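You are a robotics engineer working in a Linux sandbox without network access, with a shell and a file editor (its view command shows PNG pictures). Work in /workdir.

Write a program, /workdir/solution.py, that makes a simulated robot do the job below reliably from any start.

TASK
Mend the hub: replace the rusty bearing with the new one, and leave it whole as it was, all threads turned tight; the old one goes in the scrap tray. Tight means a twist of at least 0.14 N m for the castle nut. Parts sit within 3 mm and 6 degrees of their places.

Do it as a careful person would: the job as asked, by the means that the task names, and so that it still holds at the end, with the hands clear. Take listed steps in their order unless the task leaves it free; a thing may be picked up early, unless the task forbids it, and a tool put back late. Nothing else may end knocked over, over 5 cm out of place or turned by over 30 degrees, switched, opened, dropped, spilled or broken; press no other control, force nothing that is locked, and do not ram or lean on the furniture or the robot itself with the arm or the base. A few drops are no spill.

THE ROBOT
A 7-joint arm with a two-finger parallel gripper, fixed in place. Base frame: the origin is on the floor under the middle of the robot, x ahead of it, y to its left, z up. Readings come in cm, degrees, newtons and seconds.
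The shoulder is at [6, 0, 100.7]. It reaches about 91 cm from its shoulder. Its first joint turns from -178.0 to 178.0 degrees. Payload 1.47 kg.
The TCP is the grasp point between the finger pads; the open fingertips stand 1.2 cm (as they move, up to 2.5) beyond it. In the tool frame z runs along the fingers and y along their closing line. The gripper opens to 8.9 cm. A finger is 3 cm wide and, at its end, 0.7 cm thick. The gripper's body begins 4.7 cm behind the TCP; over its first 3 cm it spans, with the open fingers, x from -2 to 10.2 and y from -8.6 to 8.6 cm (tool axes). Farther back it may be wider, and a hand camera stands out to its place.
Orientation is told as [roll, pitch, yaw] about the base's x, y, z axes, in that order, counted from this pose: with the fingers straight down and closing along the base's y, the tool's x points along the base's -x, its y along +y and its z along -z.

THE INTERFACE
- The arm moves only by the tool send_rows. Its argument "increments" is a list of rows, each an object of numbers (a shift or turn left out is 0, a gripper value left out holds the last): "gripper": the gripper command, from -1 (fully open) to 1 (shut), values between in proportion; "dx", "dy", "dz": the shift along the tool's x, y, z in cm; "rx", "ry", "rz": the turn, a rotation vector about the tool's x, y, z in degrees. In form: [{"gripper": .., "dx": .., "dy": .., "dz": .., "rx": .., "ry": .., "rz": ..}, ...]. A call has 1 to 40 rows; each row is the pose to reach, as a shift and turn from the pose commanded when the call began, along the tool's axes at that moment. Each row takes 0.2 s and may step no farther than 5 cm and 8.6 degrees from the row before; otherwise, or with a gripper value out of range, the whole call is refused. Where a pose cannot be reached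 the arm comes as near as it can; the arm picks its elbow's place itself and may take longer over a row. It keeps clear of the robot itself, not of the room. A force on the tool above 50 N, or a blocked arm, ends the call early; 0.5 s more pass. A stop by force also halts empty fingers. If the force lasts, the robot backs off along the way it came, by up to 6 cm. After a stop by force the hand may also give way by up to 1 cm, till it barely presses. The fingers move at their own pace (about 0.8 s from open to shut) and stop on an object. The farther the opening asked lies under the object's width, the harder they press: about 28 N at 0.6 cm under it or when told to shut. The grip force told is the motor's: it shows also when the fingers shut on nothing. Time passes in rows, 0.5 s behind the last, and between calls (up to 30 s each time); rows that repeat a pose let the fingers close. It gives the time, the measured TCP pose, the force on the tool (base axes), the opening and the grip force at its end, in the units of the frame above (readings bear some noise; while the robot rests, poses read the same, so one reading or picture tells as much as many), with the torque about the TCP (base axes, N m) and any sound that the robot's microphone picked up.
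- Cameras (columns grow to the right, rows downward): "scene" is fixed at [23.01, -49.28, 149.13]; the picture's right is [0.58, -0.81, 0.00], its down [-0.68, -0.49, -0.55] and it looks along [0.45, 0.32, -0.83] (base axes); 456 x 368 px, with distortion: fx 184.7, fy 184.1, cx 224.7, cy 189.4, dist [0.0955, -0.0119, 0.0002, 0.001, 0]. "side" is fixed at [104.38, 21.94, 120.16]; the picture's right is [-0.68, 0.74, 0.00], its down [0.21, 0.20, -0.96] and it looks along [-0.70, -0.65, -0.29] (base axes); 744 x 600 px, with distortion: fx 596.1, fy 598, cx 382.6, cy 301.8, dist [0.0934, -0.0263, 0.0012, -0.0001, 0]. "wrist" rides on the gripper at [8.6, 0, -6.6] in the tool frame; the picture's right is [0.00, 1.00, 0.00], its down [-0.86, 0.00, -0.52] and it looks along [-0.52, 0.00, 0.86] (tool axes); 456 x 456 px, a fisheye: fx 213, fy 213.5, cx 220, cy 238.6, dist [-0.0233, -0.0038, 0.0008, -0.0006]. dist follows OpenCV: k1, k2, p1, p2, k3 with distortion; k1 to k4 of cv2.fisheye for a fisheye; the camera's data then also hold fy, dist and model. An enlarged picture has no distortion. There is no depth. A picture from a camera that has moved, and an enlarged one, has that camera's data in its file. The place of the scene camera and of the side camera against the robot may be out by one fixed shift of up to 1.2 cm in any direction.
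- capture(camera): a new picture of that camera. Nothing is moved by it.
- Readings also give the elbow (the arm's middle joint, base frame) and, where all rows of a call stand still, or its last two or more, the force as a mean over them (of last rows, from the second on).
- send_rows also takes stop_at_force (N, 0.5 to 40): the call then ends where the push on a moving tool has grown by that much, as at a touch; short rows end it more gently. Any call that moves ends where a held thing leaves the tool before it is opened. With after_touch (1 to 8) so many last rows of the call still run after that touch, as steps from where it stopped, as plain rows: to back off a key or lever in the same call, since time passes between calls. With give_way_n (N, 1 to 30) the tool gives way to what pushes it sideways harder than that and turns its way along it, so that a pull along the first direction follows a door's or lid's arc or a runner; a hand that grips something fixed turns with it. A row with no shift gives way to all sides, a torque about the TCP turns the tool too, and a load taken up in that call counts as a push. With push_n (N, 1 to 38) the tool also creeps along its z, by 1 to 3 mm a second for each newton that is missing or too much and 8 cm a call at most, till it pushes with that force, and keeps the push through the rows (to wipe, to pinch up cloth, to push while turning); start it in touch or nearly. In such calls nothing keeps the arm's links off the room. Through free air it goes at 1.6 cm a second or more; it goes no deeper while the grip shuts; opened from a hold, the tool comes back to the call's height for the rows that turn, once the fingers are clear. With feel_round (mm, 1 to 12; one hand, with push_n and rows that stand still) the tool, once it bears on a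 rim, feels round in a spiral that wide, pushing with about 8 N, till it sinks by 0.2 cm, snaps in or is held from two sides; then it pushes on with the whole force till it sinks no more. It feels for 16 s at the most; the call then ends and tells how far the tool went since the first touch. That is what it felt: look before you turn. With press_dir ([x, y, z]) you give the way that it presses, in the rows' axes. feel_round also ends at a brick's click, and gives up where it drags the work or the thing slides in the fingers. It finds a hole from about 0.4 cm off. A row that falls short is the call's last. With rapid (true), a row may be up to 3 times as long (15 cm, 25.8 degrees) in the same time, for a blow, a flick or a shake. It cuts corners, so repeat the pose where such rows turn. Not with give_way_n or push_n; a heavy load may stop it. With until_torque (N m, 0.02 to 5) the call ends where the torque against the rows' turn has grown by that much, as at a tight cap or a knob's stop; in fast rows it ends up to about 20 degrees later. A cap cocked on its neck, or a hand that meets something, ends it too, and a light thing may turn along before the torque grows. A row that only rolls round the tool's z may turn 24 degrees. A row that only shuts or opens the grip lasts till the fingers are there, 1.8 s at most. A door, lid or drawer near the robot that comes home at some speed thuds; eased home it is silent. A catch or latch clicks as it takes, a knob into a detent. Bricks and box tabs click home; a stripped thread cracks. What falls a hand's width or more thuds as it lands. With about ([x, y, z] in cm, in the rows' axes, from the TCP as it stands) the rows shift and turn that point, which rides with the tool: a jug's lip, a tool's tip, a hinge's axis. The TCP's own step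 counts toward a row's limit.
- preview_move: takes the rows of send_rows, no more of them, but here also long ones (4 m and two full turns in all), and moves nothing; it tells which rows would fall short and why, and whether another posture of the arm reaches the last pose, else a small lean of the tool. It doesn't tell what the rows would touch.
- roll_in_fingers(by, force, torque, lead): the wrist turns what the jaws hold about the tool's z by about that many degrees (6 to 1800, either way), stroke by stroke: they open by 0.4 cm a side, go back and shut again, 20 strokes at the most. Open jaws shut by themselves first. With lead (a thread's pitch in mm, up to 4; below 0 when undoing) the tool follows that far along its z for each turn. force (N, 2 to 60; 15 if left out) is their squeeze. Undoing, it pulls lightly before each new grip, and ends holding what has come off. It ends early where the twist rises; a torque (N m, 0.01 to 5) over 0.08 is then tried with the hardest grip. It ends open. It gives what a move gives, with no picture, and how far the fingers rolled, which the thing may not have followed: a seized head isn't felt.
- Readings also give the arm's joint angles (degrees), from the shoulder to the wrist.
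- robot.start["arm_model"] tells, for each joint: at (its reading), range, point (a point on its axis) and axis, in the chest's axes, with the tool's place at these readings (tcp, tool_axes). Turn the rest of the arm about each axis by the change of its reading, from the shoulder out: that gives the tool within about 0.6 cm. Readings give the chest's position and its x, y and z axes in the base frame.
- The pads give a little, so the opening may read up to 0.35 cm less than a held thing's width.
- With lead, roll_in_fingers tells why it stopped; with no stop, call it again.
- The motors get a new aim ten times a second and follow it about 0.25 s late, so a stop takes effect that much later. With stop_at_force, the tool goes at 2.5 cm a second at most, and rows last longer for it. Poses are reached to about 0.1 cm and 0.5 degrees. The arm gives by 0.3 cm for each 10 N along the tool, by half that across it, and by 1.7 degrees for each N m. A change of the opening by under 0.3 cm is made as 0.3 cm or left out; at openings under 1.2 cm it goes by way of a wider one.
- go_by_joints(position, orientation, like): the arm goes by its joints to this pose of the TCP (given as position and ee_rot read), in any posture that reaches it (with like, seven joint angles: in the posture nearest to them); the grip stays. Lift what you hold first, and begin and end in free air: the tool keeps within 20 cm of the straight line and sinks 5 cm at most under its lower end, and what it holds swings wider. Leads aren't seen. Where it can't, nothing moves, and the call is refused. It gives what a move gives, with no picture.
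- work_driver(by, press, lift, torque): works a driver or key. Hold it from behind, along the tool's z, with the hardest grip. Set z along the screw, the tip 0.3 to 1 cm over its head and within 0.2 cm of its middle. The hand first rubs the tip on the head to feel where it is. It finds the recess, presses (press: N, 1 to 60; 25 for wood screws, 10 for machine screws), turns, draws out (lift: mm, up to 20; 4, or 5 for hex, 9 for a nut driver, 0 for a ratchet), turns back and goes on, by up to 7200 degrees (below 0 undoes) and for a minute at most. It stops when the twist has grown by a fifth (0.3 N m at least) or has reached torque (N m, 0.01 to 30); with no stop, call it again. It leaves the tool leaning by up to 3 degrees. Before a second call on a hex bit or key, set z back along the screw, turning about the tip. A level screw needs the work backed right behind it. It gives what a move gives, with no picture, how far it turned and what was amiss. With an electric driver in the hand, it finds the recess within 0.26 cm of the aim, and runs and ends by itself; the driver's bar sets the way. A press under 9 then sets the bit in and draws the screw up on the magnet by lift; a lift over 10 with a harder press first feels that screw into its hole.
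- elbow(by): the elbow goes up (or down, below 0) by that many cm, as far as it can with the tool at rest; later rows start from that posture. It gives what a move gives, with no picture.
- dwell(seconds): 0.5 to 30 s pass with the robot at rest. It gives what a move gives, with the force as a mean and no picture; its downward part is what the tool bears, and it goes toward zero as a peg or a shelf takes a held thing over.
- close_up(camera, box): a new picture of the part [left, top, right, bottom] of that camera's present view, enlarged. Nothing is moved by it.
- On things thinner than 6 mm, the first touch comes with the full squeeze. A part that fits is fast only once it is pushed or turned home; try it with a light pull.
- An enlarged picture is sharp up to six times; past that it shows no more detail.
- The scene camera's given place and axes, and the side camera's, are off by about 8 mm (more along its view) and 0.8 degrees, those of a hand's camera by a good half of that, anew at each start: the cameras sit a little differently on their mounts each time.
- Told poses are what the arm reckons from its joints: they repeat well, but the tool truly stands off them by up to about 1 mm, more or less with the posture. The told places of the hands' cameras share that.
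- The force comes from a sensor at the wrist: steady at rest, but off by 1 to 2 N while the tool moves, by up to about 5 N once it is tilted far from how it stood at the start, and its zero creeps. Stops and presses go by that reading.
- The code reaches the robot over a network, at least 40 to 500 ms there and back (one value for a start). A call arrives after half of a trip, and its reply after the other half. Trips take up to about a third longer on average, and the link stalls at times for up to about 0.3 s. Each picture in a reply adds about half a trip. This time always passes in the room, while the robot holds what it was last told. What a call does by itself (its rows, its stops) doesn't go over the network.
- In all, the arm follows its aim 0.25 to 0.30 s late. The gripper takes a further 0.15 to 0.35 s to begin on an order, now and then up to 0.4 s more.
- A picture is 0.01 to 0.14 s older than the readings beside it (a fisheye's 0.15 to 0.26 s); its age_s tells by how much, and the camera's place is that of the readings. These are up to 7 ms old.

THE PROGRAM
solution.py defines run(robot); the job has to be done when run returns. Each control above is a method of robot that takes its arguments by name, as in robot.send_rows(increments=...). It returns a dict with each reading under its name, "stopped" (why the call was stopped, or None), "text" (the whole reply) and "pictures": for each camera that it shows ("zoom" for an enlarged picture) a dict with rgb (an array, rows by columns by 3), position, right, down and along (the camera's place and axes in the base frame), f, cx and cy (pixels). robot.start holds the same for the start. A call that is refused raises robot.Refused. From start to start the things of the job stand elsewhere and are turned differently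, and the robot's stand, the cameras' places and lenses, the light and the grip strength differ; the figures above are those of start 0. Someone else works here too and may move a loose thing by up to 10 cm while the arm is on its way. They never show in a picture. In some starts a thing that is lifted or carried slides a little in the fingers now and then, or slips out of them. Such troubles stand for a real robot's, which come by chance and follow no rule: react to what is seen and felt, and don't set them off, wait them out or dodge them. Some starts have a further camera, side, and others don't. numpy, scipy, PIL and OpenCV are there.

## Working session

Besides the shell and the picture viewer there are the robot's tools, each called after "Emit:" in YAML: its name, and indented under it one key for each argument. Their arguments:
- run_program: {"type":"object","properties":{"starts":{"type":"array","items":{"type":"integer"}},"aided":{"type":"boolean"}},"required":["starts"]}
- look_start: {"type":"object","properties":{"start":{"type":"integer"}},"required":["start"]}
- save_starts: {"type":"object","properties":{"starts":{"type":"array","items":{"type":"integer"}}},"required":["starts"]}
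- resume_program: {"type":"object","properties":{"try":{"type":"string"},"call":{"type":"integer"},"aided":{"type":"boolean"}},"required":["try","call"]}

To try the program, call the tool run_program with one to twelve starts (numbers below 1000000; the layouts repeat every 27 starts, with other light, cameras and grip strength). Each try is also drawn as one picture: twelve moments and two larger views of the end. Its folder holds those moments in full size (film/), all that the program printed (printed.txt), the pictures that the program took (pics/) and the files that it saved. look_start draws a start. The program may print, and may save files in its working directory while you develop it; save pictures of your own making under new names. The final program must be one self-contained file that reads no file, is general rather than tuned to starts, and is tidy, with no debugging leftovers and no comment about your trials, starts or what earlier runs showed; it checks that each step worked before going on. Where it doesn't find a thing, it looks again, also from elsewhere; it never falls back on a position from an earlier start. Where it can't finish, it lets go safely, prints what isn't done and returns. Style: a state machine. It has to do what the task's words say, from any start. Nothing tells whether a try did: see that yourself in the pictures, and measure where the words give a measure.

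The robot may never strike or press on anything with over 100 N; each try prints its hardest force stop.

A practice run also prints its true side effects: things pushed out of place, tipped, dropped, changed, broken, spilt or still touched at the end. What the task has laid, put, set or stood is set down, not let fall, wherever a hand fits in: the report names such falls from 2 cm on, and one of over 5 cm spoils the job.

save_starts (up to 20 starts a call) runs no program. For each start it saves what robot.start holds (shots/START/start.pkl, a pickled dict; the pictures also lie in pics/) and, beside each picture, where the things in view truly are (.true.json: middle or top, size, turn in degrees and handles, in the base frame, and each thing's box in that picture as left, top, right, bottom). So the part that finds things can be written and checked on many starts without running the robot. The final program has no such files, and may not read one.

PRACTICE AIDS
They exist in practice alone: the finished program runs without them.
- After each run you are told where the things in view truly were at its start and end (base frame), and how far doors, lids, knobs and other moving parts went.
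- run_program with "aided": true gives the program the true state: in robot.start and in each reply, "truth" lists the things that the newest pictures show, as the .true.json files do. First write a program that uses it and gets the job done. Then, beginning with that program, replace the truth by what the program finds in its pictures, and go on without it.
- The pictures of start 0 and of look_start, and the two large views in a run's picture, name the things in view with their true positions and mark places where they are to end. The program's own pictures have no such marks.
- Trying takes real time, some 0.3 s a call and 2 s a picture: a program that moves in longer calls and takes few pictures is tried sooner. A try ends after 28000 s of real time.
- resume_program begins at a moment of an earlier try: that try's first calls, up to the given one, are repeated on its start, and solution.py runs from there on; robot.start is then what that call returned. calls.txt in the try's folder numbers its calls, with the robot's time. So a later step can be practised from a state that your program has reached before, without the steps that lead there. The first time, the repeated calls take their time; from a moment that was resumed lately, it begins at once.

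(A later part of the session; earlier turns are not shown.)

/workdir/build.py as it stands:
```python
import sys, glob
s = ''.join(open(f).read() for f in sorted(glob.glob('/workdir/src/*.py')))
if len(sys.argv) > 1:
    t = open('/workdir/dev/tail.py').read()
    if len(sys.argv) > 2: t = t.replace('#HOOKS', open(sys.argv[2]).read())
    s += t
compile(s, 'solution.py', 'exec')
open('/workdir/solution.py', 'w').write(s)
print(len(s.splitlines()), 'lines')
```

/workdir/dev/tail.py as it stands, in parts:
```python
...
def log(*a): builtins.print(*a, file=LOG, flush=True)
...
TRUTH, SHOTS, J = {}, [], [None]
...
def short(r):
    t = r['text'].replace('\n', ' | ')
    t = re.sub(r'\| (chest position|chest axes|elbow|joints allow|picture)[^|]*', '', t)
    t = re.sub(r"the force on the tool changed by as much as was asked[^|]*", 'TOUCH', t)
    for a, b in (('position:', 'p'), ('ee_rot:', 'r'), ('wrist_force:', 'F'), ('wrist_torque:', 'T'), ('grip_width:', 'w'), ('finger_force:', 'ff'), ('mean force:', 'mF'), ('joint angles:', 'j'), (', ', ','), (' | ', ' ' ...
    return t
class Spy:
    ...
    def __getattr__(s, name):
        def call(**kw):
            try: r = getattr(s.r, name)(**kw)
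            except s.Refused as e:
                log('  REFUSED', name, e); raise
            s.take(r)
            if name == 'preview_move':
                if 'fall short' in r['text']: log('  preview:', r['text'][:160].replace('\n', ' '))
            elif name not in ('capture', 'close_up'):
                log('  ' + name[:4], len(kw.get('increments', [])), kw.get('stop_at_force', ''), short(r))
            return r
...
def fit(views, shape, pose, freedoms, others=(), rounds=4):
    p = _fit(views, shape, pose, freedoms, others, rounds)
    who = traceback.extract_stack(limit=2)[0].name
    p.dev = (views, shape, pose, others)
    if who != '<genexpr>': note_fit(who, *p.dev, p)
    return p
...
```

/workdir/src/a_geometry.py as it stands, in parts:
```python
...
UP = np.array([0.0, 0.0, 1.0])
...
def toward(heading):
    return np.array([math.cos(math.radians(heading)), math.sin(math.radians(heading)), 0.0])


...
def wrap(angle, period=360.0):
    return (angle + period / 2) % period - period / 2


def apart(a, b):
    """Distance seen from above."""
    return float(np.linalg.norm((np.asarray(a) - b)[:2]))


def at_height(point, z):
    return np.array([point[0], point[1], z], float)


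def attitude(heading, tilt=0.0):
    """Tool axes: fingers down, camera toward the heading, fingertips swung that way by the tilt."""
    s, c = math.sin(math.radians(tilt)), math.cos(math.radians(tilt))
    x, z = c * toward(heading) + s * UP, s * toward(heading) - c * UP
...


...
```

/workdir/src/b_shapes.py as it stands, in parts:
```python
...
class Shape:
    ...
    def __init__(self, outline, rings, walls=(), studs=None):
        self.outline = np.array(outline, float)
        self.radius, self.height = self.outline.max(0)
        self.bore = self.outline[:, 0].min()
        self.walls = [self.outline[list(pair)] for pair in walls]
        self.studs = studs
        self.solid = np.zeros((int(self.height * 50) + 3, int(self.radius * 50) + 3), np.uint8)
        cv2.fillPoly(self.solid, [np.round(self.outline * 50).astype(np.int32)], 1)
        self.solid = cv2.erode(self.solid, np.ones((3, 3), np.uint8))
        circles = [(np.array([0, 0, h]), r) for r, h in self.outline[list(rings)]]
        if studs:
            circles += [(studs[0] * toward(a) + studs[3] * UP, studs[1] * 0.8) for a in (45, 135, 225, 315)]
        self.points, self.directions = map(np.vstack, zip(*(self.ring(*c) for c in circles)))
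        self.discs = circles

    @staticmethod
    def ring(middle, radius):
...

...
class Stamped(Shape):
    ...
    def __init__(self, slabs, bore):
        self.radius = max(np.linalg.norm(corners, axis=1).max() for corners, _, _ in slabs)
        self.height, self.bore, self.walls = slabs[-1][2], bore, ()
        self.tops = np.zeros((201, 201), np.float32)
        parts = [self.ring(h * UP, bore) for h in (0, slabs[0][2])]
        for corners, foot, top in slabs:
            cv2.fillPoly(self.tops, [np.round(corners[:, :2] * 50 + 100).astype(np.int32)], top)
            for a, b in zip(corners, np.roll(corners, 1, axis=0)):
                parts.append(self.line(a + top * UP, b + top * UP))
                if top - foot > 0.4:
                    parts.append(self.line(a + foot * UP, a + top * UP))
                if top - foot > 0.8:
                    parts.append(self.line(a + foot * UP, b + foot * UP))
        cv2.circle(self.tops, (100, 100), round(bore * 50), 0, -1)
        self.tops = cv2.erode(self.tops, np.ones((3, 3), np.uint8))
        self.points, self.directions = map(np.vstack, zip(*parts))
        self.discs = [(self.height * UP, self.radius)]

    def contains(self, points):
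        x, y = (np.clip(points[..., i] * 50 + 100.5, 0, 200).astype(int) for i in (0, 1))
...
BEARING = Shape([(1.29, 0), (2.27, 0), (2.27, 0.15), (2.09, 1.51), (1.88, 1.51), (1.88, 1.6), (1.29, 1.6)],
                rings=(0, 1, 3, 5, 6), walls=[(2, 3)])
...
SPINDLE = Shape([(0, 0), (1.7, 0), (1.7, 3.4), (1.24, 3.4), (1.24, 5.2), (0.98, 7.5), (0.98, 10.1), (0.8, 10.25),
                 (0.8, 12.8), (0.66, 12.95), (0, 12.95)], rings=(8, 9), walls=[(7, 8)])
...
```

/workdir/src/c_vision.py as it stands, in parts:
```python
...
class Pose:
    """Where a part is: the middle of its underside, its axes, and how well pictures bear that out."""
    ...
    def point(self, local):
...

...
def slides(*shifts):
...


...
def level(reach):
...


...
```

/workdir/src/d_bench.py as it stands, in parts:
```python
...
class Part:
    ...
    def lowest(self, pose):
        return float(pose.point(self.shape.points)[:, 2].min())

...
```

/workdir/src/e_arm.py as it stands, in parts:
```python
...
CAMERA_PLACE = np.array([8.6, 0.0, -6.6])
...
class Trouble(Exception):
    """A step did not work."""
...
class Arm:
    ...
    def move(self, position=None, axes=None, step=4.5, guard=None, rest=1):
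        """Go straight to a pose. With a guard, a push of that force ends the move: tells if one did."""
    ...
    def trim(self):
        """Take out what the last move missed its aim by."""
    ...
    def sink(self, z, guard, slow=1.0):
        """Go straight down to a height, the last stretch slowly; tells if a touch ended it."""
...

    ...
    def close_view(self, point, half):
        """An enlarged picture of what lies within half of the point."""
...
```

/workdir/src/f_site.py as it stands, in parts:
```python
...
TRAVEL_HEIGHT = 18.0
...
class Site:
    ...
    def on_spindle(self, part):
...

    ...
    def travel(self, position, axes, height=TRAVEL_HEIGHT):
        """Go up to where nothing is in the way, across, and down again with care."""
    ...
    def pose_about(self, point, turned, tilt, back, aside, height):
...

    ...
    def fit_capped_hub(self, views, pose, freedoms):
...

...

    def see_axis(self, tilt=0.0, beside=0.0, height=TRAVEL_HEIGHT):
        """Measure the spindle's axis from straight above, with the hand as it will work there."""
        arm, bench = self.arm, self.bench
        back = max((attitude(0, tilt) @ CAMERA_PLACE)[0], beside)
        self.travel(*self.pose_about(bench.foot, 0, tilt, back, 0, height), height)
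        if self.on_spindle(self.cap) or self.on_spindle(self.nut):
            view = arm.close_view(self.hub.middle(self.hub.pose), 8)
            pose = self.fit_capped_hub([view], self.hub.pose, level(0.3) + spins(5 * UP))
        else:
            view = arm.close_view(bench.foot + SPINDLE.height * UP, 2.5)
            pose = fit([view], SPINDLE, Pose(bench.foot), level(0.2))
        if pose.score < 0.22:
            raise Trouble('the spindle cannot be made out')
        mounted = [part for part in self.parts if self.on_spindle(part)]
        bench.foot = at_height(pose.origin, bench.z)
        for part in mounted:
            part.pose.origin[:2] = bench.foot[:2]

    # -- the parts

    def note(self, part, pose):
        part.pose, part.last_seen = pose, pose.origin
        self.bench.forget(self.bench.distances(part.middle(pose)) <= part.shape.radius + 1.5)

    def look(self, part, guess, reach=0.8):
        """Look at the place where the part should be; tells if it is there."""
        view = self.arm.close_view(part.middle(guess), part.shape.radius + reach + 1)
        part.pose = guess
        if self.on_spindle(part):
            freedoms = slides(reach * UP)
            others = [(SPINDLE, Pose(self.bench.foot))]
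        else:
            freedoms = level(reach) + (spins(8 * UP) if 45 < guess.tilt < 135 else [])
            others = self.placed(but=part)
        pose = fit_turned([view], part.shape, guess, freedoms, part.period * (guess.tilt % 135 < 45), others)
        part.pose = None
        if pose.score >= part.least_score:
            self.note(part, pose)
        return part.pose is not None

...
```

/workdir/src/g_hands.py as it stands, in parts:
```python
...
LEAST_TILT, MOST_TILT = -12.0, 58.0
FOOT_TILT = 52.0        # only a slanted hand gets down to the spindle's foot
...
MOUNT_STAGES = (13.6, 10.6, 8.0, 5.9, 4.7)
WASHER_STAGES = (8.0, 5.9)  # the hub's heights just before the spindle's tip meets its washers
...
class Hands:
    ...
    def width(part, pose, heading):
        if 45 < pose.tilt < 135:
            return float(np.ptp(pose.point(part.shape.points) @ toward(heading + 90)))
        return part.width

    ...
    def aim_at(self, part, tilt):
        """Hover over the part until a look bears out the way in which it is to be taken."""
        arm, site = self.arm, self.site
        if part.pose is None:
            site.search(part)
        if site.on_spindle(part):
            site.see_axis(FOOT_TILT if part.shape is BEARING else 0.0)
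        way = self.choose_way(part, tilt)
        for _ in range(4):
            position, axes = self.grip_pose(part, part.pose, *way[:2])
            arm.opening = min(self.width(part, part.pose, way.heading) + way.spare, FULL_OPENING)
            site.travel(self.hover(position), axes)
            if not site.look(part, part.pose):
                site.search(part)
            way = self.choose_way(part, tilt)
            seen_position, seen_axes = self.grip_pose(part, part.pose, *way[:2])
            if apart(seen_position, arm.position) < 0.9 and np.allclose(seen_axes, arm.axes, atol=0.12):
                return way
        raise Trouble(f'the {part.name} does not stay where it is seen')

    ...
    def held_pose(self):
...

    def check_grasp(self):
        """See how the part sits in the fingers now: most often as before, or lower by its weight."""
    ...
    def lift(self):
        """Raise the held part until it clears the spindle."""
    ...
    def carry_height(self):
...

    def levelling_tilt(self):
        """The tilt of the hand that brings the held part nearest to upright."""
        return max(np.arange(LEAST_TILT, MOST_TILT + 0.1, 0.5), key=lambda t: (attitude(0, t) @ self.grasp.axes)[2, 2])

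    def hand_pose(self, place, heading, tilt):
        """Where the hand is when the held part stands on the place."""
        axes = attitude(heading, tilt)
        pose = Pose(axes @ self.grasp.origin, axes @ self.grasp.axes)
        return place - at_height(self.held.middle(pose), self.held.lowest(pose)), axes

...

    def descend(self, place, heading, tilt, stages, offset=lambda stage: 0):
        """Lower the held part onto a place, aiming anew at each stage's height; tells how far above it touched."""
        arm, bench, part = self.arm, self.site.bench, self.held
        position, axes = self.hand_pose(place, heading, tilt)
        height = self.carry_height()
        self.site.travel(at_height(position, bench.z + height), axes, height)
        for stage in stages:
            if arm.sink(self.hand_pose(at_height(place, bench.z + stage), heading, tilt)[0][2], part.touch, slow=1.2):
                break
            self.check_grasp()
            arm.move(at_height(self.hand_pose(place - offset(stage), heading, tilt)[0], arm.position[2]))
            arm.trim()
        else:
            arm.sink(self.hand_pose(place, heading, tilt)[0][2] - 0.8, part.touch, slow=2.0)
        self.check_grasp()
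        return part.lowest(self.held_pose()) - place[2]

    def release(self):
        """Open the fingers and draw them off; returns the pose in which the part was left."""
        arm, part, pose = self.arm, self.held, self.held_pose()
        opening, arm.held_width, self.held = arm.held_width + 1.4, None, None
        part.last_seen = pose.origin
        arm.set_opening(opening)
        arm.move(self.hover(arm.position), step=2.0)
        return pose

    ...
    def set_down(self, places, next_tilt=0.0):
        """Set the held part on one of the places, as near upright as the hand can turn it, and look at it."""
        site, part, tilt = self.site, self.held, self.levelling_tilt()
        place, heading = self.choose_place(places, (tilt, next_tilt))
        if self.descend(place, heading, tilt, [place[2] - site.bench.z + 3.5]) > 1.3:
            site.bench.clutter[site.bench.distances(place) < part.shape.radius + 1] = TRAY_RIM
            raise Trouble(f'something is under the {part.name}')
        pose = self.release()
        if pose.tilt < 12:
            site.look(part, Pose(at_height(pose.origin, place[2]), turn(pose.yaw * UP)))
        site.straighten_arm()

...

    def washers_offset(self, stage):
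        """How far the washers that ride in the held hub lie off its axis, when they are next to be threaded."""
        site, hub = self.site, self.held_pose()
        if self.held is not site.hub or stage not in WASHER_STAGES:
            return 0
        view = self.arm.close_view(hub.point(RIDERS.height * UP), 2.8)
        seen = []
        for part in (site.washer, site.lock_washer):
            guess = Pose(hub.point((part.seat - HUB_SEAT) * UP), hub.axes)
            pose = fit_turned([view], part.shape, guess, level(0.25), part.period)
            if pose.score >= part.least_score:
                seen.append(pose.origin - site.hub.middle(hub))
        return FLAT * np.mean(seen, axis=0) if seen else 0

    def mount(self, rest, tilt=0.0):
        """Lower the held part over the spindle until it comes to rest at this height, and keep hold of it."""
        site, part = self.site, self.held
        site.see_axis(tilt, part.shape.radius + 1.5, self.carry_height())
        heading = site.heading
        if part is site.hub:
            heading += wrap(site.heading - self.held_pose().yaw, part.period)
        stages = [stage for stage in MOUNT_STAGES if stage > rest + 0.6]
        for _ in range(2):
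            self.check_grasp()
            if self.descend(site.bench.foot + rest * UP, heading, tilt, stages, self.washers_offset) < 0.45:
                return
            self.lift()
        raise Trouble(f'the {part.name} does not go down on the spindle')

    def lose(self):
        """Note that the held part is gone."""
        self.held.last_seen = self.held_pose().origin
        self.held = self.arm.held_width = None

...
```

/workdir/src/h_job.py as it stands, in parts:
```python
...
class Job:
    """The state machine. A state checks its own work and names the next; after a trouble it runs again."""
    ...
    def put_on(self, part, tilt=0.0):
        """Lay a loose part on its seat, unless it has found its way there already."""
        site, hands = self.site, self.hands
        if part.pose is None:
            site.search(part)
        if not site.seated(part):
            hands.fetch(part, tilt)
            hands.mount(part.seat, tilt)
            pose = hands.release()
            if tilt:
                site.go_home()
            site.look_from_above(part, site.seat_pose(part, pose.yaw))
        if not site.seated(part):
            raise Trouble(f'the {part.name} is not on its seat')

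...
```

View /workdir/pics/s.png

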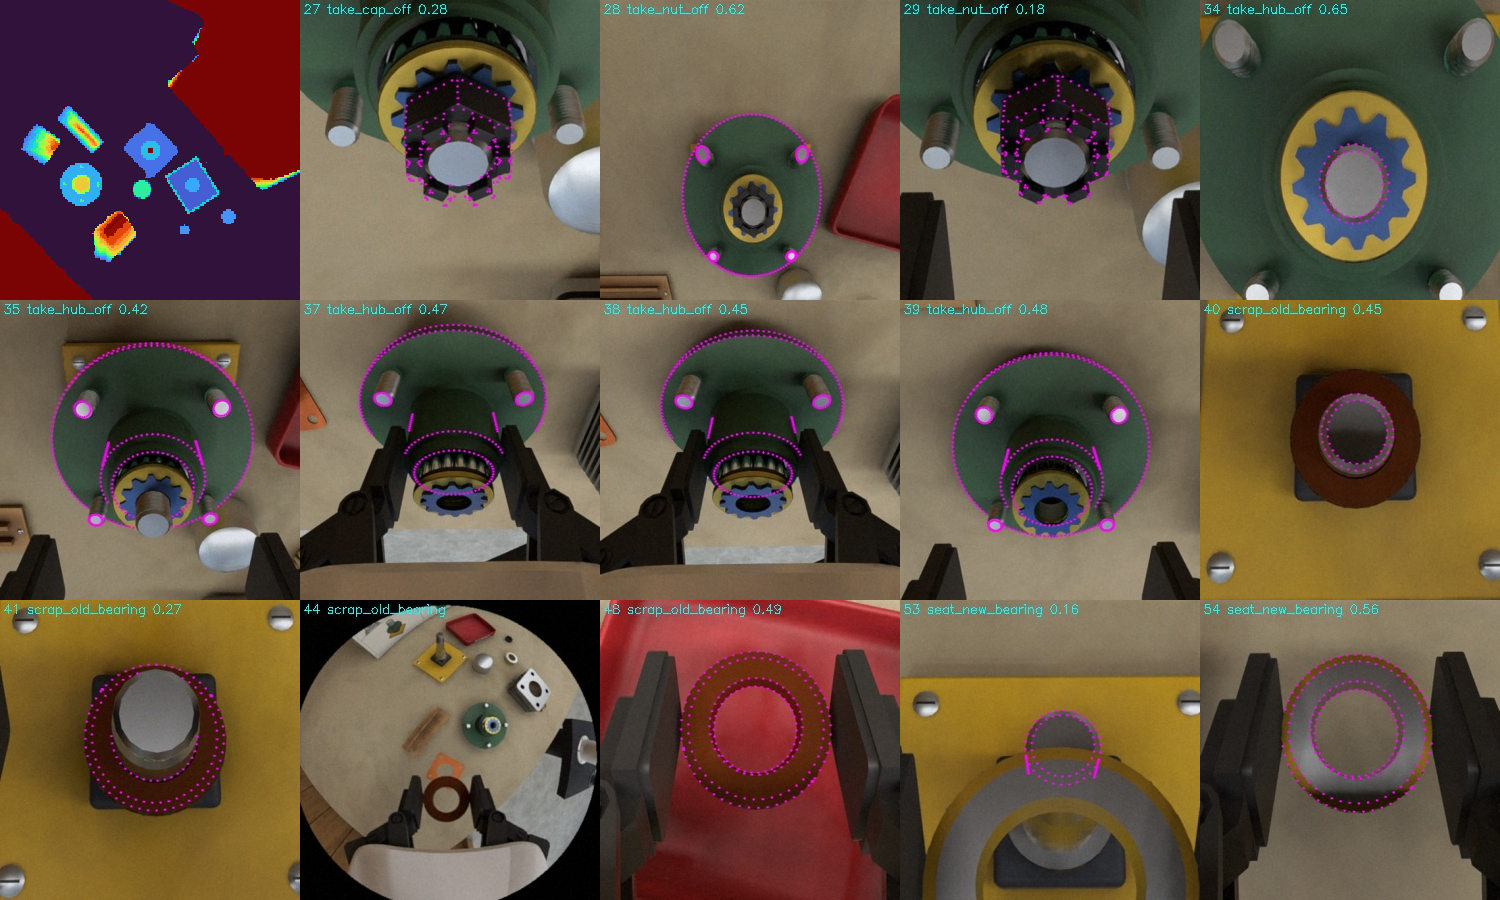

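```bash
cd /workdir && cat > dev/ed.py <<'E'
def ed(name, *pairs):
    import glob
    p = name if name.startswith('/') else glob.glob(f'/workdir/src/{name}*')[0]
    s = open(p).read()
    for a, b in zip(pairs[::2], pairs[1::2]):
        if isinstance(a, tuple):
            i = s.index(a[0]); j = s.index(a[1], i) if a[1] else len(s); s = s[:i] + b + s[j:]
        else:
            assert s.count(a) == 1, (s.count(a), a)
            s = s.replace(a, b)
    open(p, 'w').write(s)
E
cd dev && python - <<'E'
from ed import ed
ed('b_', "        self.discs = circles\n", "        self.discs = circles\n        self.hull = np.vstack([self.ring(h * UP, r)[0] for r, h in self.outline])\n",
 "        self.discs = [(self.height * UP, self.radius)]\n", "        self.discs = [(self.height * UP, self.radius)]\n        self.hull = self.points\n")
ed('d_', "pose.point(self.shape.points)[:, 2]", "pose.point(self.shape.hull)[:, 2]")
ed('f_', ("    def see_axis(", "    # -- the parts"), '''    def see_axis(self, tilt=0.0, beside=0.0, height=TRAVEL_HEIGHT):
        """Measure the spindle's axis from above, with the hand as it will work there."""
        arm, bench = self.arm, self.bench
        back = max((attitude(0, tilt) @ CAMERA_PLACE)[0], beside)
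        self.travel(*self.pose_about(bench.foot, 0, tilt, back, 0, height), height)
        view = arm.close_view(bench.foot + SPINDLE.height * UP, 2.5)
        pose = fit([view], SPINDLE, Pose(bench.foot), level(0.2))
        if pose.score < 0.2:
            raise Trouble('the spindle cannot be made out')
        bench.foot = pose.origin

''',
"[0] + 7\n", "[0] + 18\n",
'''            freedoms = slides(reach * UP)
''','''            loose = part in (self.cap, self.hub)
            guess = guess if loose else Pose(at_height(self.bench.foot, guess.origin[2]), guess.axes)
            freedoms = slides(reach * UP) + (level(0.2) if loose else [])
''')
ed('g_', "pose.point(part.shape.points) @", "pose.point(part.shape.hull) @",
"        if site.on_spindle(part):\n            site.see_axis", "        if site.on_spindle(part) and part is not site.cap:\n            site.see_axis",
("    def levelling_tilt(", "    def hand_pose("), '''    def levelling_tilt(self, least=LEAST_TILT, most=MOST_TILT):
        """The tilt of the hand that brings the held part nearest to upright; its present one if that will do."""
        best = max(np.arange(least, most + 0.1, 0.5), key=lambda t: (attitude(0, t) @ self.grasp.axes)[2, 2])
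        present = round(math.degrees(math.asin(self.arm.axes[2, 0])))
        return present if abs(best - present) < 2 and least <= present <= most else best

''',
("    def descend(", "    def release("), '''    def descend(self, place, heading, stages, tilts=(LEAST_TILT, MOST_TILT)):
        """Lower the held part onto a place, aiming anew at each stage's height; tells how far above it touched."""
        arm, bench, part = self.arm, self.site.bench, self.held

        def aim(point):
            return self.hand_pose(point, heading, self.levelling_tilt(*tilts))

        position, axes = aim(place)
        height = self.carry_height()
        self.site.travel(at_height(position, bench.z + height), axes, height)
        for stage in stages:
            if arm.sink(aim(at_height(place, bench.z + stage))[0][2], part.touch, slow=1.2):
                break
            self.check_grasp()
            arm.move(*aim(at_height(place - self.washers_offset(place, stage), bench.z + stage)))
            arm.trim()
        else:
            arm.sink(aim(place)[0][2] - 0.8, part.touch, slow=2.0)
        self.check_grasp()
        return part.lowest(self.held_pose()) - place[2]

''',
"self.descend(place, heading, tilt, [place", "self.descend(place, heading, [place",
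"def washers_offset(self, stage):", "def washers_offset(self, place, stage):",
"or stage not in WASHER_STAGES:", "or stage not in WASHER_STAGES or apart(place, site.bench.foot) > 1:",
("    def mount(", "    def lose("), '''    def mount(self, rest):
        """Lower the held part over the spindle until it comes to rest at this height, and keep hold of it."""
        site, part = self.site, self.held
        site.see_axis(self.levelling_tilt(), part.shape.radius + 4, self.carry_height())
        axis, heading, tilts = site.bench.foot, site.heading, (LEAST_TILT, MOST_TILT)
        if part is site.hub:
            heading += wrap(site.heading - self.held_pose().yaw, part.period)
        elif part is site.cap and site.look(site.hub, site.hub.pose):
            axis = site.hub.pose.origin
        elif part is site.nut:
            tilts = (0, 0)
        elif part.shape is BEARING:
            tilts = (FOOT_TILT - 3, MOST_TILT)
        stages = [stage for stage in MOUNT_STAGES if stage > rest + 0.6]
        for _ in range(2):
            self.check_grasp()
            if self.descend(at_height(axis, site.bench.z + rest), heading, stages, tilts) < 0.45:
                return
            self.lift()
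        raise Trouble(f'the {part.name} does not go down on the spindle')

''')
ed('h_', "hands.mount(part.seat, tilt)", "hands.mount(part.seat)")
ed('/workdir/dev/tail.py', "kw.get('stop_at_force', ''), short(r))", "kw.get('stop_at_force', ''), short(r), ('miss %s' % (np.array(r['position']) - J[0].arm.position - J[0].arm.axes @ [kw['increments'][-1][k] for k in ('dx', 'dy', 'dz')]) if name == 'send_rows' and not r['stopped'] else ''))")
E
cd .. && python build.py dev
```

```text
1641 lines
```

Emit:
run_program:
  starts: [10,18]
  aided: true

```text
start 10: the program ran to its end; ended at 921 s after 475 calls; force stops 0; side effects: none; picture: runs/025_start10/film.png
truly, at the start (base frame, cm): new bearing middle [43.8, -31.6, 74.8], turned -38.0 degrees; flanged hub body middle [65.8, -30.4, 80.6], turned -135.0 degrees; dust cap middle [65.8, -30.4, 85.5], turned -135.0 degrees; scrap top [55.3, -42.9, 74.4], turned -148.0 degrees; finned cylinder middle [40.3, -19.1, 77.3], turned -45.0 degrees
truly, at the end (base frame, cm): new bearing middle [65.7, -30.5, 78.2], turned -116.0 degrees; flanged hub body middle [65.7, -30.4, 80.6], turned -133.0 degrees; dust cap middle [65.7, -30.4, 85.5], turned -126.0 degrees; rusty bearing middle [55.6, -42.6, 75.2], turned -127.0 degrees; scrap top [55.3, -42.9, 74.4], turned -148.0 degrees; finned cylinder middle [40.3, -19.1, 77.3], turned -45.0 degrees; copper head gasket middle [67.2, 2.2, 74.1], turned -125.0 degrees
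Trouble with unscrewing the castle nut: the castle nut does not stay where it is seen
Trouble with putting the outer bearing and the washers back: the toothed washer was not found
The hub is mended.

start 18: the program ran to its end; ended at 843 s after 393 calls; force stops 0; side effects: none; picture: runs/025_start18/film.png
truly, at the start (base frame, cm): new bearing middle [48.1, -7.6, 74.8], turned -155.0 degrees; flanged hub body middle [63.0, 25.0, 80.6], turned -90.0 degrees; dust cap middle [63.0, 25.0, 85.5], turned -90.0 degrees; scrap top [64.3, 1.1, 74.4], turned -131.0 degrees; finned cylinder middle [37.0, 15.0, 77.3], turned 0.0 degrees
truly, at the end (base frame, cm): new bearing middle [63.1, 24.9, 78.2], turned -156.0 degrees; flanged hub body middle [63.1, 25.0, 80.6], turned -90.0 degrees; dust cap middle [63.1, 25.0, 85.5], turned -91.0 degrees; rusty bearing middle [64.4, 1.1, 75.2], turned -117.0 degrees; scrap top [64.3, 1.1, 74.4], turned -131.0 degrees; finned cylinder middle [37.0, 15.0, 77.3], turned 0.0 degrees; copper head gasket middle [41.0, 49.0, 74.1], turned -80.0 degrees
The hub is mended.
```

```bash
cd /workdir && cat > dev/lg.sh <<'E'
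#!/bin/bash
# lg.sh run from-regex to-regex [exclude]
awk -v a="$2" -v b="$3" '$0~a{p=1} p{print} p&&$0~b&&!($0~a){exit}' /workdir/runs/$1/log.txt | grep -Ev "${4:-^  send}" | sed -E 's/true tilt/tt/; s/np.float64//g; s/([0-9]\.[0-9]{3})[0-9]+/\1/g; s/ j \[[^]]*\]//; s/ +/ /g' | cut -c1-${W:-170}
E
chmod +x dev/lg.sh; dev/lg.sh 025_start10 "STATE take_nut" "PRINT"; echo; dev/lg.sh 025_start10 "STATE complete" "PRINT" | head -24; echo;  dev/lg.sh 025_start18 "STATE complete" "END" "^  send|check_grasp"; grep -o "miss \[.*\]" runs/025_start18/log.txt | tr -d '[]' | awk '{d=sqrt($2^2+$3^2+$4^2); h[int(d/0.04)]++} END{for(i=0;i<10;i++) printf "%d ",h[i]}'
```

```text
STATE take_nut_off t 85.3
 > pick castle nut 0.0 t 85.3
 > straddle castle nut 0.0 t 85.3
 > see_axis 0.0 t 85.3
 fit see_axis spindle s 0.586 [ 65.65 -30.48 73.98] moved [-0.1 -0.06 0. ] tilt 0 yaw 0 #27
 foot [ 65.65 -30.48 73.98] heading -45.138 mount [ 0.35 -0.09 -0.46 -0.34 -0.07 0.35]
 > choose_way castle nut 0.0 t 87.2
 < choose_way Way(heading=(316.646), tilt=0, spare=1.6)
 fit best nut s 0.105 [ 65.65 -30.48 85.34] moved [ 0. 0. -0.05] tilt 0 yaw -19 err [-0.15 -0.08 -0.17] tt 0 yaw -135.0 #28
 > search castle nut t 89.0
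 > look_from_above castle nut Pose[ 65.65 -30.48 85.73] t 89.0
 fit best nut s 0.255 [ 65.65 -30.48 85.26] moved [ 0. 0. -0.47] tilt 0 yaw -15 err [-0.15 -0.08 -0.25] tt 0 yaw -135.0 #29
 > choose_way castle nut 0.0 t 90.3
 < choose_way Way(heading=(314.664), tilt=0, spare=1.6)
 fit best nut s 0.115 [ 65.65 -30.48 85.56] moved [0. 0. 0.3] tilt 0 yaw -11 err [-0.15 -0.08 0.05] tt 0 yaw -135.0 #30
 > search castle nut t 91.6
 > look_from_above castle nut Pose[ 65.65 -30.48 85.73] t 91.6
 fit best nut s 0.219 [ 65.65 -30.48 85.31] moved [ 0. 0. -0.42] tilt 0 yaw -16 err [-0.15 -0.08 -0.2 ] tt 0 yaw -135.0 #31
 > choose_way castle nut 0.0 t 92.9
 < choose_way Way(heading=(313.873), tilt=0, spare=1.6)
 fit best nut s 0.115 [ 65.65 -30.48 85.58] moved [0. 0. 0.27] tilt 0 yaw -12 err [-0.15 -0.08 0.07] tt 0 yaw -135.0 #32
 > search castle nut t 94.2
 > look_from_above castle nut Pose[ 65.65 -30.48 85.73] t 94.2
 fit best nut s 0.308 [ 65.65 -30.48 85.25] moved [ 0. 0. -0.48] tilt 0 yaw -15 err [-0.15 -0.08 -0.26] tt 0 yaw -135.0 #33
 > choose_way castle nut 0.0 t 95.5
 < choose_way Way(heading=(315.038), tilt=0, spare=1.6)
 fit best nut s 0.110 [ 65.65 -30.48 85.36] moved [0. 0. 0.11] tilt 0 yaw -19 err [-0.15 -0.08 -0.15] tt 0 yaw -135.0 #34
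 > search castle nut t 96.8
 > look_from_above castle nut Pose[ 65.65 -30.48 85.73] t 96.8
 fit best nut s 0.191 [ 65.65 -30.48 85.24] moved [ 0. 0. -0.49] tilt 0 yaw -16 err [-0.15 -0.08 -0.27] tt 0 yaw -135.0 #35
 > choose_way castle nut 0.0 t 98.1
 < choose_way Way(heading=(313.522), tilt=0, spare=1.6)
PRINT Trouble with unscrewing the castle nut: the castle nut does not stay where it is seen

STATE complete_stack t 574.5
 > look_from_above outer bearing Pose[ 65.61 -30.29 83.18] t 574.5
 fit fit_turned outer s 0.315 [ 65.61 -30.29 82.74] moved [ 0. 0. -0.44] tilt 0 yaw 0 err [-0.09 0.11 -0.41] tt 0 yaw -136.0 #79
 > look_from_above spindle washer Pose[ 65.61 -30.29 84.88] t 575.9
 fit fit_turned washer s 0.383 [ 65.61 -30.29 84.42] moved [ 0. 0. -0.46] tilt 0 yaw 0 err [-0.09 0.21 -0.43] tt 0 yaw -137.0 #80
 > look_from_above toothed washer Pose[ 65.61 -30.29 85.18] t 577.1
 fit best lock s 0.207 [ 65.61 -30.29 84.81] moved [ 0. 0. -0.36] tilt 0 yaw -17 err [-0.09 0.21 -0.39] tt 0 yaw -137.0 #81
 fit best lock s 0.257 [ 65.61 -30.29 85.48] moved [0. 0. 0.31] tilt 0 yaw -11 err [-0.09 0.21 0.28] tt 0 yaw -137.0 #82
 > search toothed washer t 580.9
 > likely_places toothed washer blue t 580.9
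 < likely_places []
 > survey ((-30, 0, 6, 24, 24), (0, 0, 30, 16, 24), (0, 0, 30, -16, 24 t 580.9
 preview: would fall short: row 1 (row 1: the arm is stretched; short by 3.0 cm and 6.0 degrees; no clear posture reaches the last pose from here; it does with the tool t
 > see_tray [13] t 590.2
 < see_tray True
 tray [ 55.43 -42.8 73.98] 32.735 {'name': 'scrap', 'top': [55.3, -42.9, 74.4], 'size': [12.4, 10.4], 'yaw': -148.0}
 > likely_places toothed washer blue t 590.2
 < likely_places []
 > survey () t 590.2
 > see_tray [13] t 590.2
 < see_tray True
 tray [ 55.43 -42.8 73.98] 32.735 {'name': 'scrap', 'top': [55.3, -42.9, 74.4], 'size': [12.4, 10.4], 'yaw': -148.0}
 > likely_places toothed washer thing t 590.2
 < likely_places [[68.3, -14.9, 74.4], [59.8, -30.9, 79.5], [66.3, -23.9, 74.4], [44.3, -31.9, 74.0], [57.3, -36.4, 74.4], [77.3, -5.9, 74.4]]

STATE complete_stack t 561.4
 > look_from_above outer bearing Pose[62.94 25.04 83.19] t 561.4
 fit fit_turned outer s 0.362 [62.94 25.04 83.1 ] moved [ 0. 0. -0.09] tilt 0 yaw 0 err [-0.06 0.04 -0.05] tt 0 yaw -89.0 #70
 > look_from_above spindle washer Pose[62.94 25.04 84.89] t 562.8
 fit fit_turned washer s 0.345 [62.94 25.04 84.7 ] moved [ 0. 0. -0.19] tilt 0 yaw 0 err [-0.06 0.04 -0.15] tt 0 yaw -89.0 #71
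 > look_from_above toothed washer Pose[62.94 25.04 85.19] t 564.0
 fit best lock s 0.258 [62.94 25.04 85.05] moved [ 0. 0. -0.14] tilt 0 yaw 1 err [-0.06 0.04 -0.15] tt 0 yaw -89.0 #72
 fit best lock s 0.308 [62.94 25.04 85.28] moved [0. 0. 0.1] tilt 0 yaw -23 err [-0.06 0.04 0.08] tt 0 yaw -89.0 #73
STATE start_nut t 567.8
 > pick castle nut 0.0 t 567.8
 > straddle castle nut 0.0 t 567.8
 > choose_way castle nut 0.0 t 567.8
 < choose_way Way(heading=(359.556), tilt=0.0, spare=1.6)
 fit best nut s 0.331 [69.55 13.96 73.99] moved [-0.03 0.01 0. ] tilt 0 yaw 30 err [-0.05 -0.04 -0.02] tt 0 yaw 90.0 #74
 > choose_way castle nut 0.0 t 574.9
 < choose_way Way(heading=(359.582), tilt=0.0, spare=1.6)
 > lift t 587.9
 > mount 12.4 t 591.1
 > see_axis 0 5.385 18.0 t 591.1
 fit see_axis spindle s 0.641 [62.96 24.98 73.99] moved [ 0.02 -0.05 0. ] tilt 0 yaw 0 #76
 foot [62.96 24.98 73.99] heading 0.023 mount [ 0.18 0.21 -0.05 -0. 0.07 -0.52]
 > descend [62.96 24.98 86.39] 0.023 [1] (0, 0) t 593.5
 < descend -0.057
 roll 0 t: 631.6 p [62.96,24.98,88.85] r [-0.2,0.3,179.9] F [0.3,-0.4,0.1] mF [0.32,-0.32,0.07] T [0.06,0.03,0.02] w 3.74 ff 0.1 fingers rolled: 360.0 strokes: 4 
 > release t 631.6
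STATE tighten_nut t 634.3
 > look_from_above castle nut Pose[62.96 24.98 85.84] t 634.3
 fit best nut s 0.362 [62.96 24.98 86.14] moved [0. 0. 0.3] tilt 0 yaw -30 err [-0.04 -0.02 -0.07] tt 0 yaw 90.0 #80
 > straddle castle nut t 635.3
 > see_axis 0.0 t 635.3
 fit see_axis spindle s 0.536 [62.95 24.98 73.99] moved [-0.01 -0.01 0. ] tilt 0 yaw 0 #81
 foot [62.95 24.98 73.99] heading 0.023 mount [ 0.18 0.21 -0.05 -0. 0.07 -0.52]
 > choose_way castle nut 0.0 t 637.1
 < choose_way Way(heading=(-0.331), tilt=0, spare=1.6)
 fit best nut s 0.368 [62.95 24.98 86.14] moved [0. 0. 0.01] tilt 0 yaw -30 err [-0.05 -0.02 -0.07] tt 0 yaw 90.0 #82
 > choose_way castle nut 0.0 t 638.9
 < choose_way Way(heading=(-0.448), tilt=0, spare=1.6)
 roll 0 t: 709.7 p [63.05,24.99,88.47] r [0.1,-0.1,39.1] F [0.6,-0.1,-0.1] mF [0.48,-0.43,-0.55] T [0.01,0.08,0.03] w 3.74 ff 0.0 fingers rolled: 1040.0 strokes: 7 
 roll 0 t: 779.0 p [63.03,24.98,88.13] r [-0.4,-0.6,-122.3] F [0.3,-0.4,-0.1] mF [0.22,-0.51,-0.22] T [0.06,0.03,0.02] w 3.63 ff 0.0 fingers rolled: 745.0 strokes: 7 stop
 > look_from_above castle nut Pose[62.95 24.98 85.44] t 780.6
 fit best nut s 0.340 [62.95 24.98 85.36] moved [ 0. 0. -0.08] tilt 0 yaw -30 err [-0.05 -0.02 -0.15] tt 0 yaw 90.0 #83
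STATE press_cap_on t 783.9
 > pick dust cap 0.0 t 783.9
 > straddle dust cap 0.0 t 783.9
 > choose_way dust cap 0.0 t 783.9
 < choose_way Way(heading=(0.023), tilt=0.0, spare=1.6)
 fit fit_turned cap s 0.431 [52.59 15.01 73.99] moved [-0.02 0.02 0. ] tilt 0 yaw -0 err [-0.01 0.01 -0.01] tt 0 yaw -91.0 #84
 > choose_way dust cap 0.0 t 790.3
 < choose_way Way(heading=(0.023), tilt=0.0, spare=1.6)
 > lift t 804.5
 > mount 9.6 t 807.7
 > see_axis 0 6.779 18.0 t 807.7
 fit see_axis spindle s 0.591 [62.99 24.96 73.99] moved [ 0.03 -0.02 0. ] tilt 0 yaw 0 #86
 foot [62.99 24.96 73.99] heading 0.023 mount [ 0.18 0.21 -0.05 -0. 0.07 -0.52]
 fit best hub s 0.571 [63. 25.02 77.39] moved [-0.05 0.06 0.11] tilt 0 yaw 0 err [0. 0.02 0.04] tt 0 yaw -90.0 #87
 > descend [63. 25.02 83.59] 0.023 [2] (-12.0, 58.0) t 809.5
 < descend -0.253
 > release t 832.5
 > look_from_above dust cap Pose[62.99 24.96 83.29] t 836.5
 fit fit_turned cap s 0.482 [63.05 25.04 83.29] moved [ 0.06 0.08 -0. ] tilt 0 yaw 0 err [-0.05 0.04 -0.01] tt 0 yaw -91.0 #92
STATE stand_clear t 838.6
 > go_home t 838.6
 go_b 0 t: 842.9 p [37.98,24.95,107.97] r [0.1,19.9,179.9] F [-0.2,0.2,-0.5] T [-0.02,-0.06,0.01] w 6.88 ff 0.1 
PRINT The hub is mended.
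END t 842.9 cpu 17 views 93
40 107 55 21 5 2 0 0 0 0 
```

```bash
cd /workdir && grep -B1 "fit see_axis" runs/025_start10/log.txt | cut -c1-200 | sed 's/T \[[^]]*\]//'; cat > dev/h_back.py <<'E'
def probe(self):
    site, arm = self.site, self.arm
    H = site.hub.pose
    for back, tilt, height in ((8.6, 0, 18), (0, 0, 18), (14, 52, 18)):
      p, a = site.pose_about(H.origin, 0, tilt, back, 0, height)
      site.travel(p, a)
      U, V = toward(site.heading), toward(site.heading + 90)
      for d in (5*V, -5*V, 5*V, -5*V, -5*U, 3*U, 4*UP, -2*UP, .3*V, -.3*V, 0*V, 0*V):
        arm.move(p + d); arm.move(p)
        v = arm.close_view(H.point(2.2*UP), 8)
        q = site.fit_capped_hub([v], H, level(0.3))
        e = q.origin - H.origin
        cam = (v.told_eye - arm.hand[0]) @ arm.hand[1]
        log('PROBE', back, np.array([d@U, d@V, d[2]]), 'seen off', np.array([e@U, e@V]), 'miss', np.array([(arm.hand[0]-p)@U, (arm.hand[0]-p)@V]), 'cam', cam, round(q.score, 2))
    return 'done'
Job.map_bench = probe
E
python build.py dev dev/h_back.py
```

```text
  send 5  t: 87.2 p [59.64,-24.31,91.99] r [-0.2,0.3,134.5] F [0.3,-0.8,0.2]  w 6.84 ff 0.1 j [-15.8,25.1,-10.5,91.9,5.1,63.1,17.9]  miss [-0.04  0.01  0.01]
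    fit see_axis spindle s 0.586 [ 65.65 -30.48  73.98] moved [-0.1  -0.06  0.  ] tilt 0 yaw 0  #27
--
  send 9  t: 107.8 p [59.55,-24.36,91.95] r [-0.3,-0.2,134.8] F [-0.2,-0.1,0.2]  w 5.16 ff 0.0 j [-43.0,26.7,22.7,91.4,-10.8,64.2,27.4]  miss [-0.03  0.02 -0.03]
    fit see_axis spindle s 0.566 [ 65.7  -30.47  73.98] moved [0.05 0.01 0.  ] tilt 0 yaw 0  #36
--
  send 10  t: 326.9 p [59.61,-24.39,91.97] r [0.0,-0.1,134.9] F [0.2,-0.2,-0.2]  w 3.84 ff 0.1 j [-20.6,25.2,-4.7,91.3,2.3,63.7,19.2]  miss [-0.02 -0.02 -0.01]
    fit see_axis spindle s 0.653 [ 65.68 -30.47  73.98] moved [-0.02  0.    0.  ] tilt 0 yaw 0  #42
--
  send 12  t: 367.8 p [65.55,-30.35,91.97] r [0.0,51.9,134.8] F [0.8,-0.9,-0.9]  w 6.88 ff 0.1 j [15.3,34.1,-53.5,110.4,-67.2,-8.0,95.4]  miss [-0.06  0.05 -0.01]
    fit see_axis spindle s 0.450 [ 65.72 -30.47  73.98] moved [ 0.04 -0.01  0.  ] tilt 0 yaw 0  #48
--
  send 16  t: 451.3 p [61.35,-26.22,91.95] r [-0.8,51.7,134.2] F [0.7,-0.9,-1.6]  w 4.4 ff 27.8 j [27.6,34.0,-49.9,102.7,158.6,-10.5,-121.6]  miss [ 0.05 -0.19 -0.03]
    fit see_axis spindle s 0.438 [ 65.69 -30.51  73.98] moved [-0.03 -0.03  0.  ] tilt 0 yaw 0  #57
--
  send 6  t: 531.6 p [58.47,-23.28,93.29] r [0.2,0.1,135.0] F [0.0,0.1,-6.0]  w 5.48 ff 23.9 j [-44.5,23.3,24.8,94.4,-10.8,64.7,28.1]  miss [-0.05  0.02 -0.01]
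    fit see_axis spindle s 0.430 [ 65.61 -30.29  73.98] moved [-0.08  0.22  0.  ] tilt 0 yaw 0  #68
--
  send 10  t: 660.9 p [59.63,-24.21,92.02] r [-0.3,-0.1,134.8] F [0.3,-0.2,-0.7]  w 2.4 ff 28.0 j [-33.7,25.3,11.4,91.6,-5.1,63.6,24.1]  miss [ 0.08 -0.02  0.04]
    fit see_axis spindle s 0.651 [ 65.69 -30.46  73.98] moved [ 0.07 -0.18  0.  ] tilt 0 yaw 0  #100
--
  send 5  t: 707.6 p [59.52,-24.39,91.92] r [-0.2,0.0,135.1] F [-0.2,-0.5,0.1]  w 3.72 ff 0.2 j [-25.4,24.9,1.0,91.7,-0.3,63.3,20.6]  miss [-0.1  -0.02 -0.06]
    fit see_axis spindle s 0.544 [ 65.69 -30.49  73.98] moved [ 0.   -0.03  0.  ] tilt 0 yaw 0  #105
--
  send 4  t: 886.1 p [59.69,-24.41,92.01] r [0.1,0.0,134.7] F [0.3,-0.3,-0.7]  w 5.44 ff 27.3 j [-17.8,25.5,-8.2,91.0,3.9,63.8,18.5]  miss [ 0.07 -0.02  0.03]
    fit see_axis spindle s 0.578 [ 65.7  -30.44  73.98] moved [0.01 0.05 0.  ] tilt 0 yaw 0  #110
1657 lines
```

Emit:
run_program:
  starts: [10]
  aided: true

```text
start 10: the program ran to its end; ended at 117 s after 139 calls; force stops 0; side effects: none; picture: runs/026_start10/film.png
truly, at the start (base frame, cm): new bearing middle [43.8, -31.6, 74.8], turned -38.0 degrees; flanged hub body middle [65.8, -30.4, 80.6], turned -135.0 degrees; dust cap middle [65.8, -30.4, 85.5], turned -135.0 degrees; scrap top [55.3, -42.9, 74.4], turned -148.0 degrees; finned cylinder middle [40.3, -19.1, 77.3], turned -45.0 degrees
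truly, at the end (base frame, cm): new bearing middle [43.8, -31.6, 74.8], turned -38.0 degrees; flanged hub body middle [65.8, -30.4, 80.6], turned -135.0 degrees; dust cap middle [65.8, -30.4, 85.5], turned -135.0 degrees; scrap top [55.3, -42.9, 74.4], turned -148.0 degrees; finned cylinder middle [40.3, -19.1, 77.3], turned -45.0 degrees; scrap tray middle [55.3, -42.9, 75.5], turned -148.0 degrees; copper head gasket middle [67.2, 2.2, 74.1], turned -125.0 degrees; leaflet middle [76.1, -56.4, 87.3], turned -138.0 degrees
The hub is mended.
```

```bash
cd /workdir && grep "PROBE\|foot" runs/026_start10/log.txt
```

```text
   foot [ 65.73 -30.42  74.02] heading -45.06314463351489 mount [ 0.38 -0.09 -0.49 -0.32 -0.12  0.27]
PROBE 8.6 [0. 5. 0.] seen off [0.04 0.  ] miss [ 0.06 -0.  ] cam [ 8.64 -0.02 -6.63] 0.61
PROBE 8.6 [-0. -5. -0.] seen off [-0.01  0.02] miss [ 0.12 -0.05] cam [ 8.62 -0.02 -6.61] 0.61
PROBE 8.6 [0. 5. 0.] seen off [ 0.05 -0.07] miss [ 0.06 -0.03] cam [ 8.64 -0.02 -6.6 ] 0.6
PROBE 8.6 [-0. -5. -0.] seen off [-0.06 -0.  ] miss [ 0.13 -0.07] cam [ 8.59 -0.03 -6.58] 0.6
PROBE 8.6 [-5. -0. -0.] seen off [-0.03 -0.02] miss [0.1 0. ] cam [ 8.62 -0.03 -6.62] 0.58
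PROBE 8.6 [3. 0. 0.] seen off [0.03 0.  ] miss [ 0.09 -0.09] cam [ 8.63 -0.01 -6.59] 0.6
PROBE 8.6 [0. 0. 4.] seen off [-0.01  0.  ] miss [ 0.1  -0.05] cam [ 8.62 -0.03 -6.62] 0.59
PROBE 8.6 [ 0.  0. -2.] seen off [ 0.01 -0.02] miss [ 0.12 -0.08] cam [ 8.63 -0.05 -6.61] 0.61
PROBE 8.6 [0.  0.3 0. ] seen off [ 0.02 -0.01] miss [ 0.11 -0.06] cam [ 8.63 -0.   -6.63] 0.63
PROBE 8.6 [-0.  -0.3 -0. ] seen off [ 0.02 -0.02] miss [ 0.1  -0.05] cam [ 8.64 -0.   -6.6 ] 0.59
PROBE 8.6 [0. 0. 0.] seen off [ 0.02 -0.02] miss [ 0.09 -0.06] cam [ 8.64 -0.   -6.6 ] 0.61
PROBE 8.6 [0. 0. 0.] seen off [ 0.02 -0.02] miss [ 0.09 -0.06] cam [ 8.64 -0.   -6.6 ] 0.61
PROBE 0 [0. 5. 0.] seen off [ 0.1  -0.03] miss [ 0.08 -0.06] cam [ 8.67 -0.02 -6.64] 0.54
PROBE 0 [-0. -5. -0.] seen off [0.13 0.05] miss [ 0.12 -0.05] cam [ 8.64 -0.03 -6.64] 0.55
PROBE 0 [0. 5. 0.] seen off [ 0.08 -0.08] miss [ 0.07 -0.02] cam [ 8.62  0.01 -6.62] 0.52
PROBE 0 [-0. -5. -0.] seen off [0.11 0.06] miss [ 0.09 -0.07] cam [ 8.66 -0.02 -6.6 ] 0.53
PROBE 0 [-5. -0. -0.] seen off [ 0.08 -0.01] miss [ 0.06 -0.07] cam [ 8.65 -0.01 -6.65] 0.54
PROBE 0 [3. 0. 0.] seen off [0.09 0.01] miss [ 0.1  -0.07] cam [ 8.63 -0.   -6.64] 0.56
PROBE 0 [0. 0. 4.] seen off [ 0.08 -0.  ] miss [ 0.11 -0.02] cam [ 8.62  0.   -6.67] 0.55
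PROBE 0 [ 0.  0. -2.] seen off [ 0.1  -0.02] miss [ 0.15 -0.05] cam [ 8.63  0.   -6.63] 0.55
PROBE 0 [0.  0.3 0. ] seen off [ 0.08 -0.  ] miss [ 0.13 -0.04] cam [ 8.63  0.01 -6.64] 0.54
PROBE 0 [-0.  -0.3 -0. ] seen off [ 0.07 -0.  ] miss [ 0.14 -0.06] cam [ 8.62  0.   -6.64] 0.54
PROBE 0 [0. 0. 0.] seen off [ 0.08 -0.01] miss [ 0.14 -0.06] cam [ 8.62  0.   -6.63] 0.54
PROBE 0 [0. 0. 0.] seen off [ 0.07 -0.  ] miss [ 0.14 -0.06] cam [ 8.62  0.   -6.64] 0.55
PROBE 14 [0. 5. 0.] seen off [-0.08 -0.04] miss [ 0.09 -0.04] cam [ 8.63  0.   -6.63] 0.47
PROBE 14 [-0. -5. -0.] seen off [-0.04  0.02] miss [0.07 0.07] cam [ 8.63  0.02 -6.65] 0.5
PROBE 14 [0. 5. 0.] seen off [-0.04 -0.02] miss [ 0.06 -0.04] cam [ 8.63 -0.03 -6.63] 0.49
PROBE 14 [-0. -5. -0.] seen off [-0.06 -0.  ] miss [0.1  0.02] cam [ 8.65 -0.01 -6.62] 0.5
PROBE 14 [-5. -0. -0.] seen off [-0.06  0.  ] miss [ 0.16 -0.08] cam [ 8.61 -0.01 -6.64] 0.5
PROBE 14 [3. 0. 0.] seen off [-0.03 -0.01] miss [ 0.06 -0.03] cam [ 8.63 -0.   -6.62] 0.5
PROBE 14 [0. 0. 4.] seen off [-0.04 -0.08] miss [ 0.08 -0.03] cam [ 8.62 -0.01 -6.6 ] 0.49
PROBE 14 [ 0.  0. -2.] seen off [-0.05 -0.01] miss [0.14 0.01] cam [ 8.63 -0.01 -6.65] 0.49
PROBE 14 [0.  0.3 0. ] seen off [-0.05 -0.03] miss [ 0.11 -0.07] cam [ 8.61 -0.   -6.61] 0.49
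PROBE 14 [-0.  -0.3 -0. ] seen off [-0.06 -0.02] miss [ 0.12 -0.07] cam [ 8.62 -0.   -6.64] 0.49
PROBE 14 [0. 0. 0.] seen off [-0.07 -0.  ] miss [0.12 0.03] cam [ 8.62 -0.   -6.65] 0.49
PROBE 14 [0. 0. 0.] seen off [-0.07 -0.  ] miss [0.12 0.03] cam [ 8.62 -0.   -6.65] 0.48
```

```bash
cd /workdir/dev && python - <<'E'
from ed import ed
ed('e_', '''    def wide_view(self):
''','''    def settle(self):
        """Let the arm come to rest: a picture is a little older than the readings beside it."""
        if not self.settled:
            self.note(self.robot.dwell(seconds=0.6))
            self.settled = True

    def wide_view(self):
        self.settle()
''',
'''        first = self.first_view
''','''        self.settle()
        first = self.first_view
''',
"        self.reply = reply\n", "        self.reply, self.settled = reply, False\n",
"            self.move(position, axes)\n", "            self.move(position, axes, rest=3)\n")
E
cd .. && python build.py dev dev/h_back.py
```

```text
1665 lines
```

Emit:
run_program:
  starts: [10]
  aided: true

```text
start 10: the program ran to its end; ended at 167 s after 183 calls; force stops 0; side effects: none; picture: runs/027_start10/film.png
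truly, at the start (base frame, cm): new bearing middle [43.8, -31.6, 74.8], turned -38.0 degrees; flanged hub body middle [65.8, -30.4, 80.6], turned -135.0 degrees; dust cap middle [65.8, -30.4, 85.5], turned -135.0 degrees; scrap top [55.3, -42.9, 74.4], turned -148.0 degrees; finned cylinder middle [40.3, -19.1, 77.3], turned -45.0 degrees
truly, at the end (base frame, cm): new bearing middle [43.8, -31.6, 74.8], turned -38.0 degrees; flanged hub body middle [65.8, -30.4, 80.6], turned -135.0 degrees; dust cap middle [65.8, -30.4, 85.5], turned -135.0 degrees; scrap top [55.3, -42.9, 74.4], turned -148.0 degrees; finned cylinder middle [40.3, -19.1, 77.3], turned -45.0 degrees; scrap tray middle [55.3, -42.9, 75.5], turned -148.0 degrees; copper head gasket middle [67.2, 2.2, 74.1], turned -125.0 degrees; leaflet middle [76.1, -56.4, 87.3], turned -138.0 degrees
The hub is mended.
```

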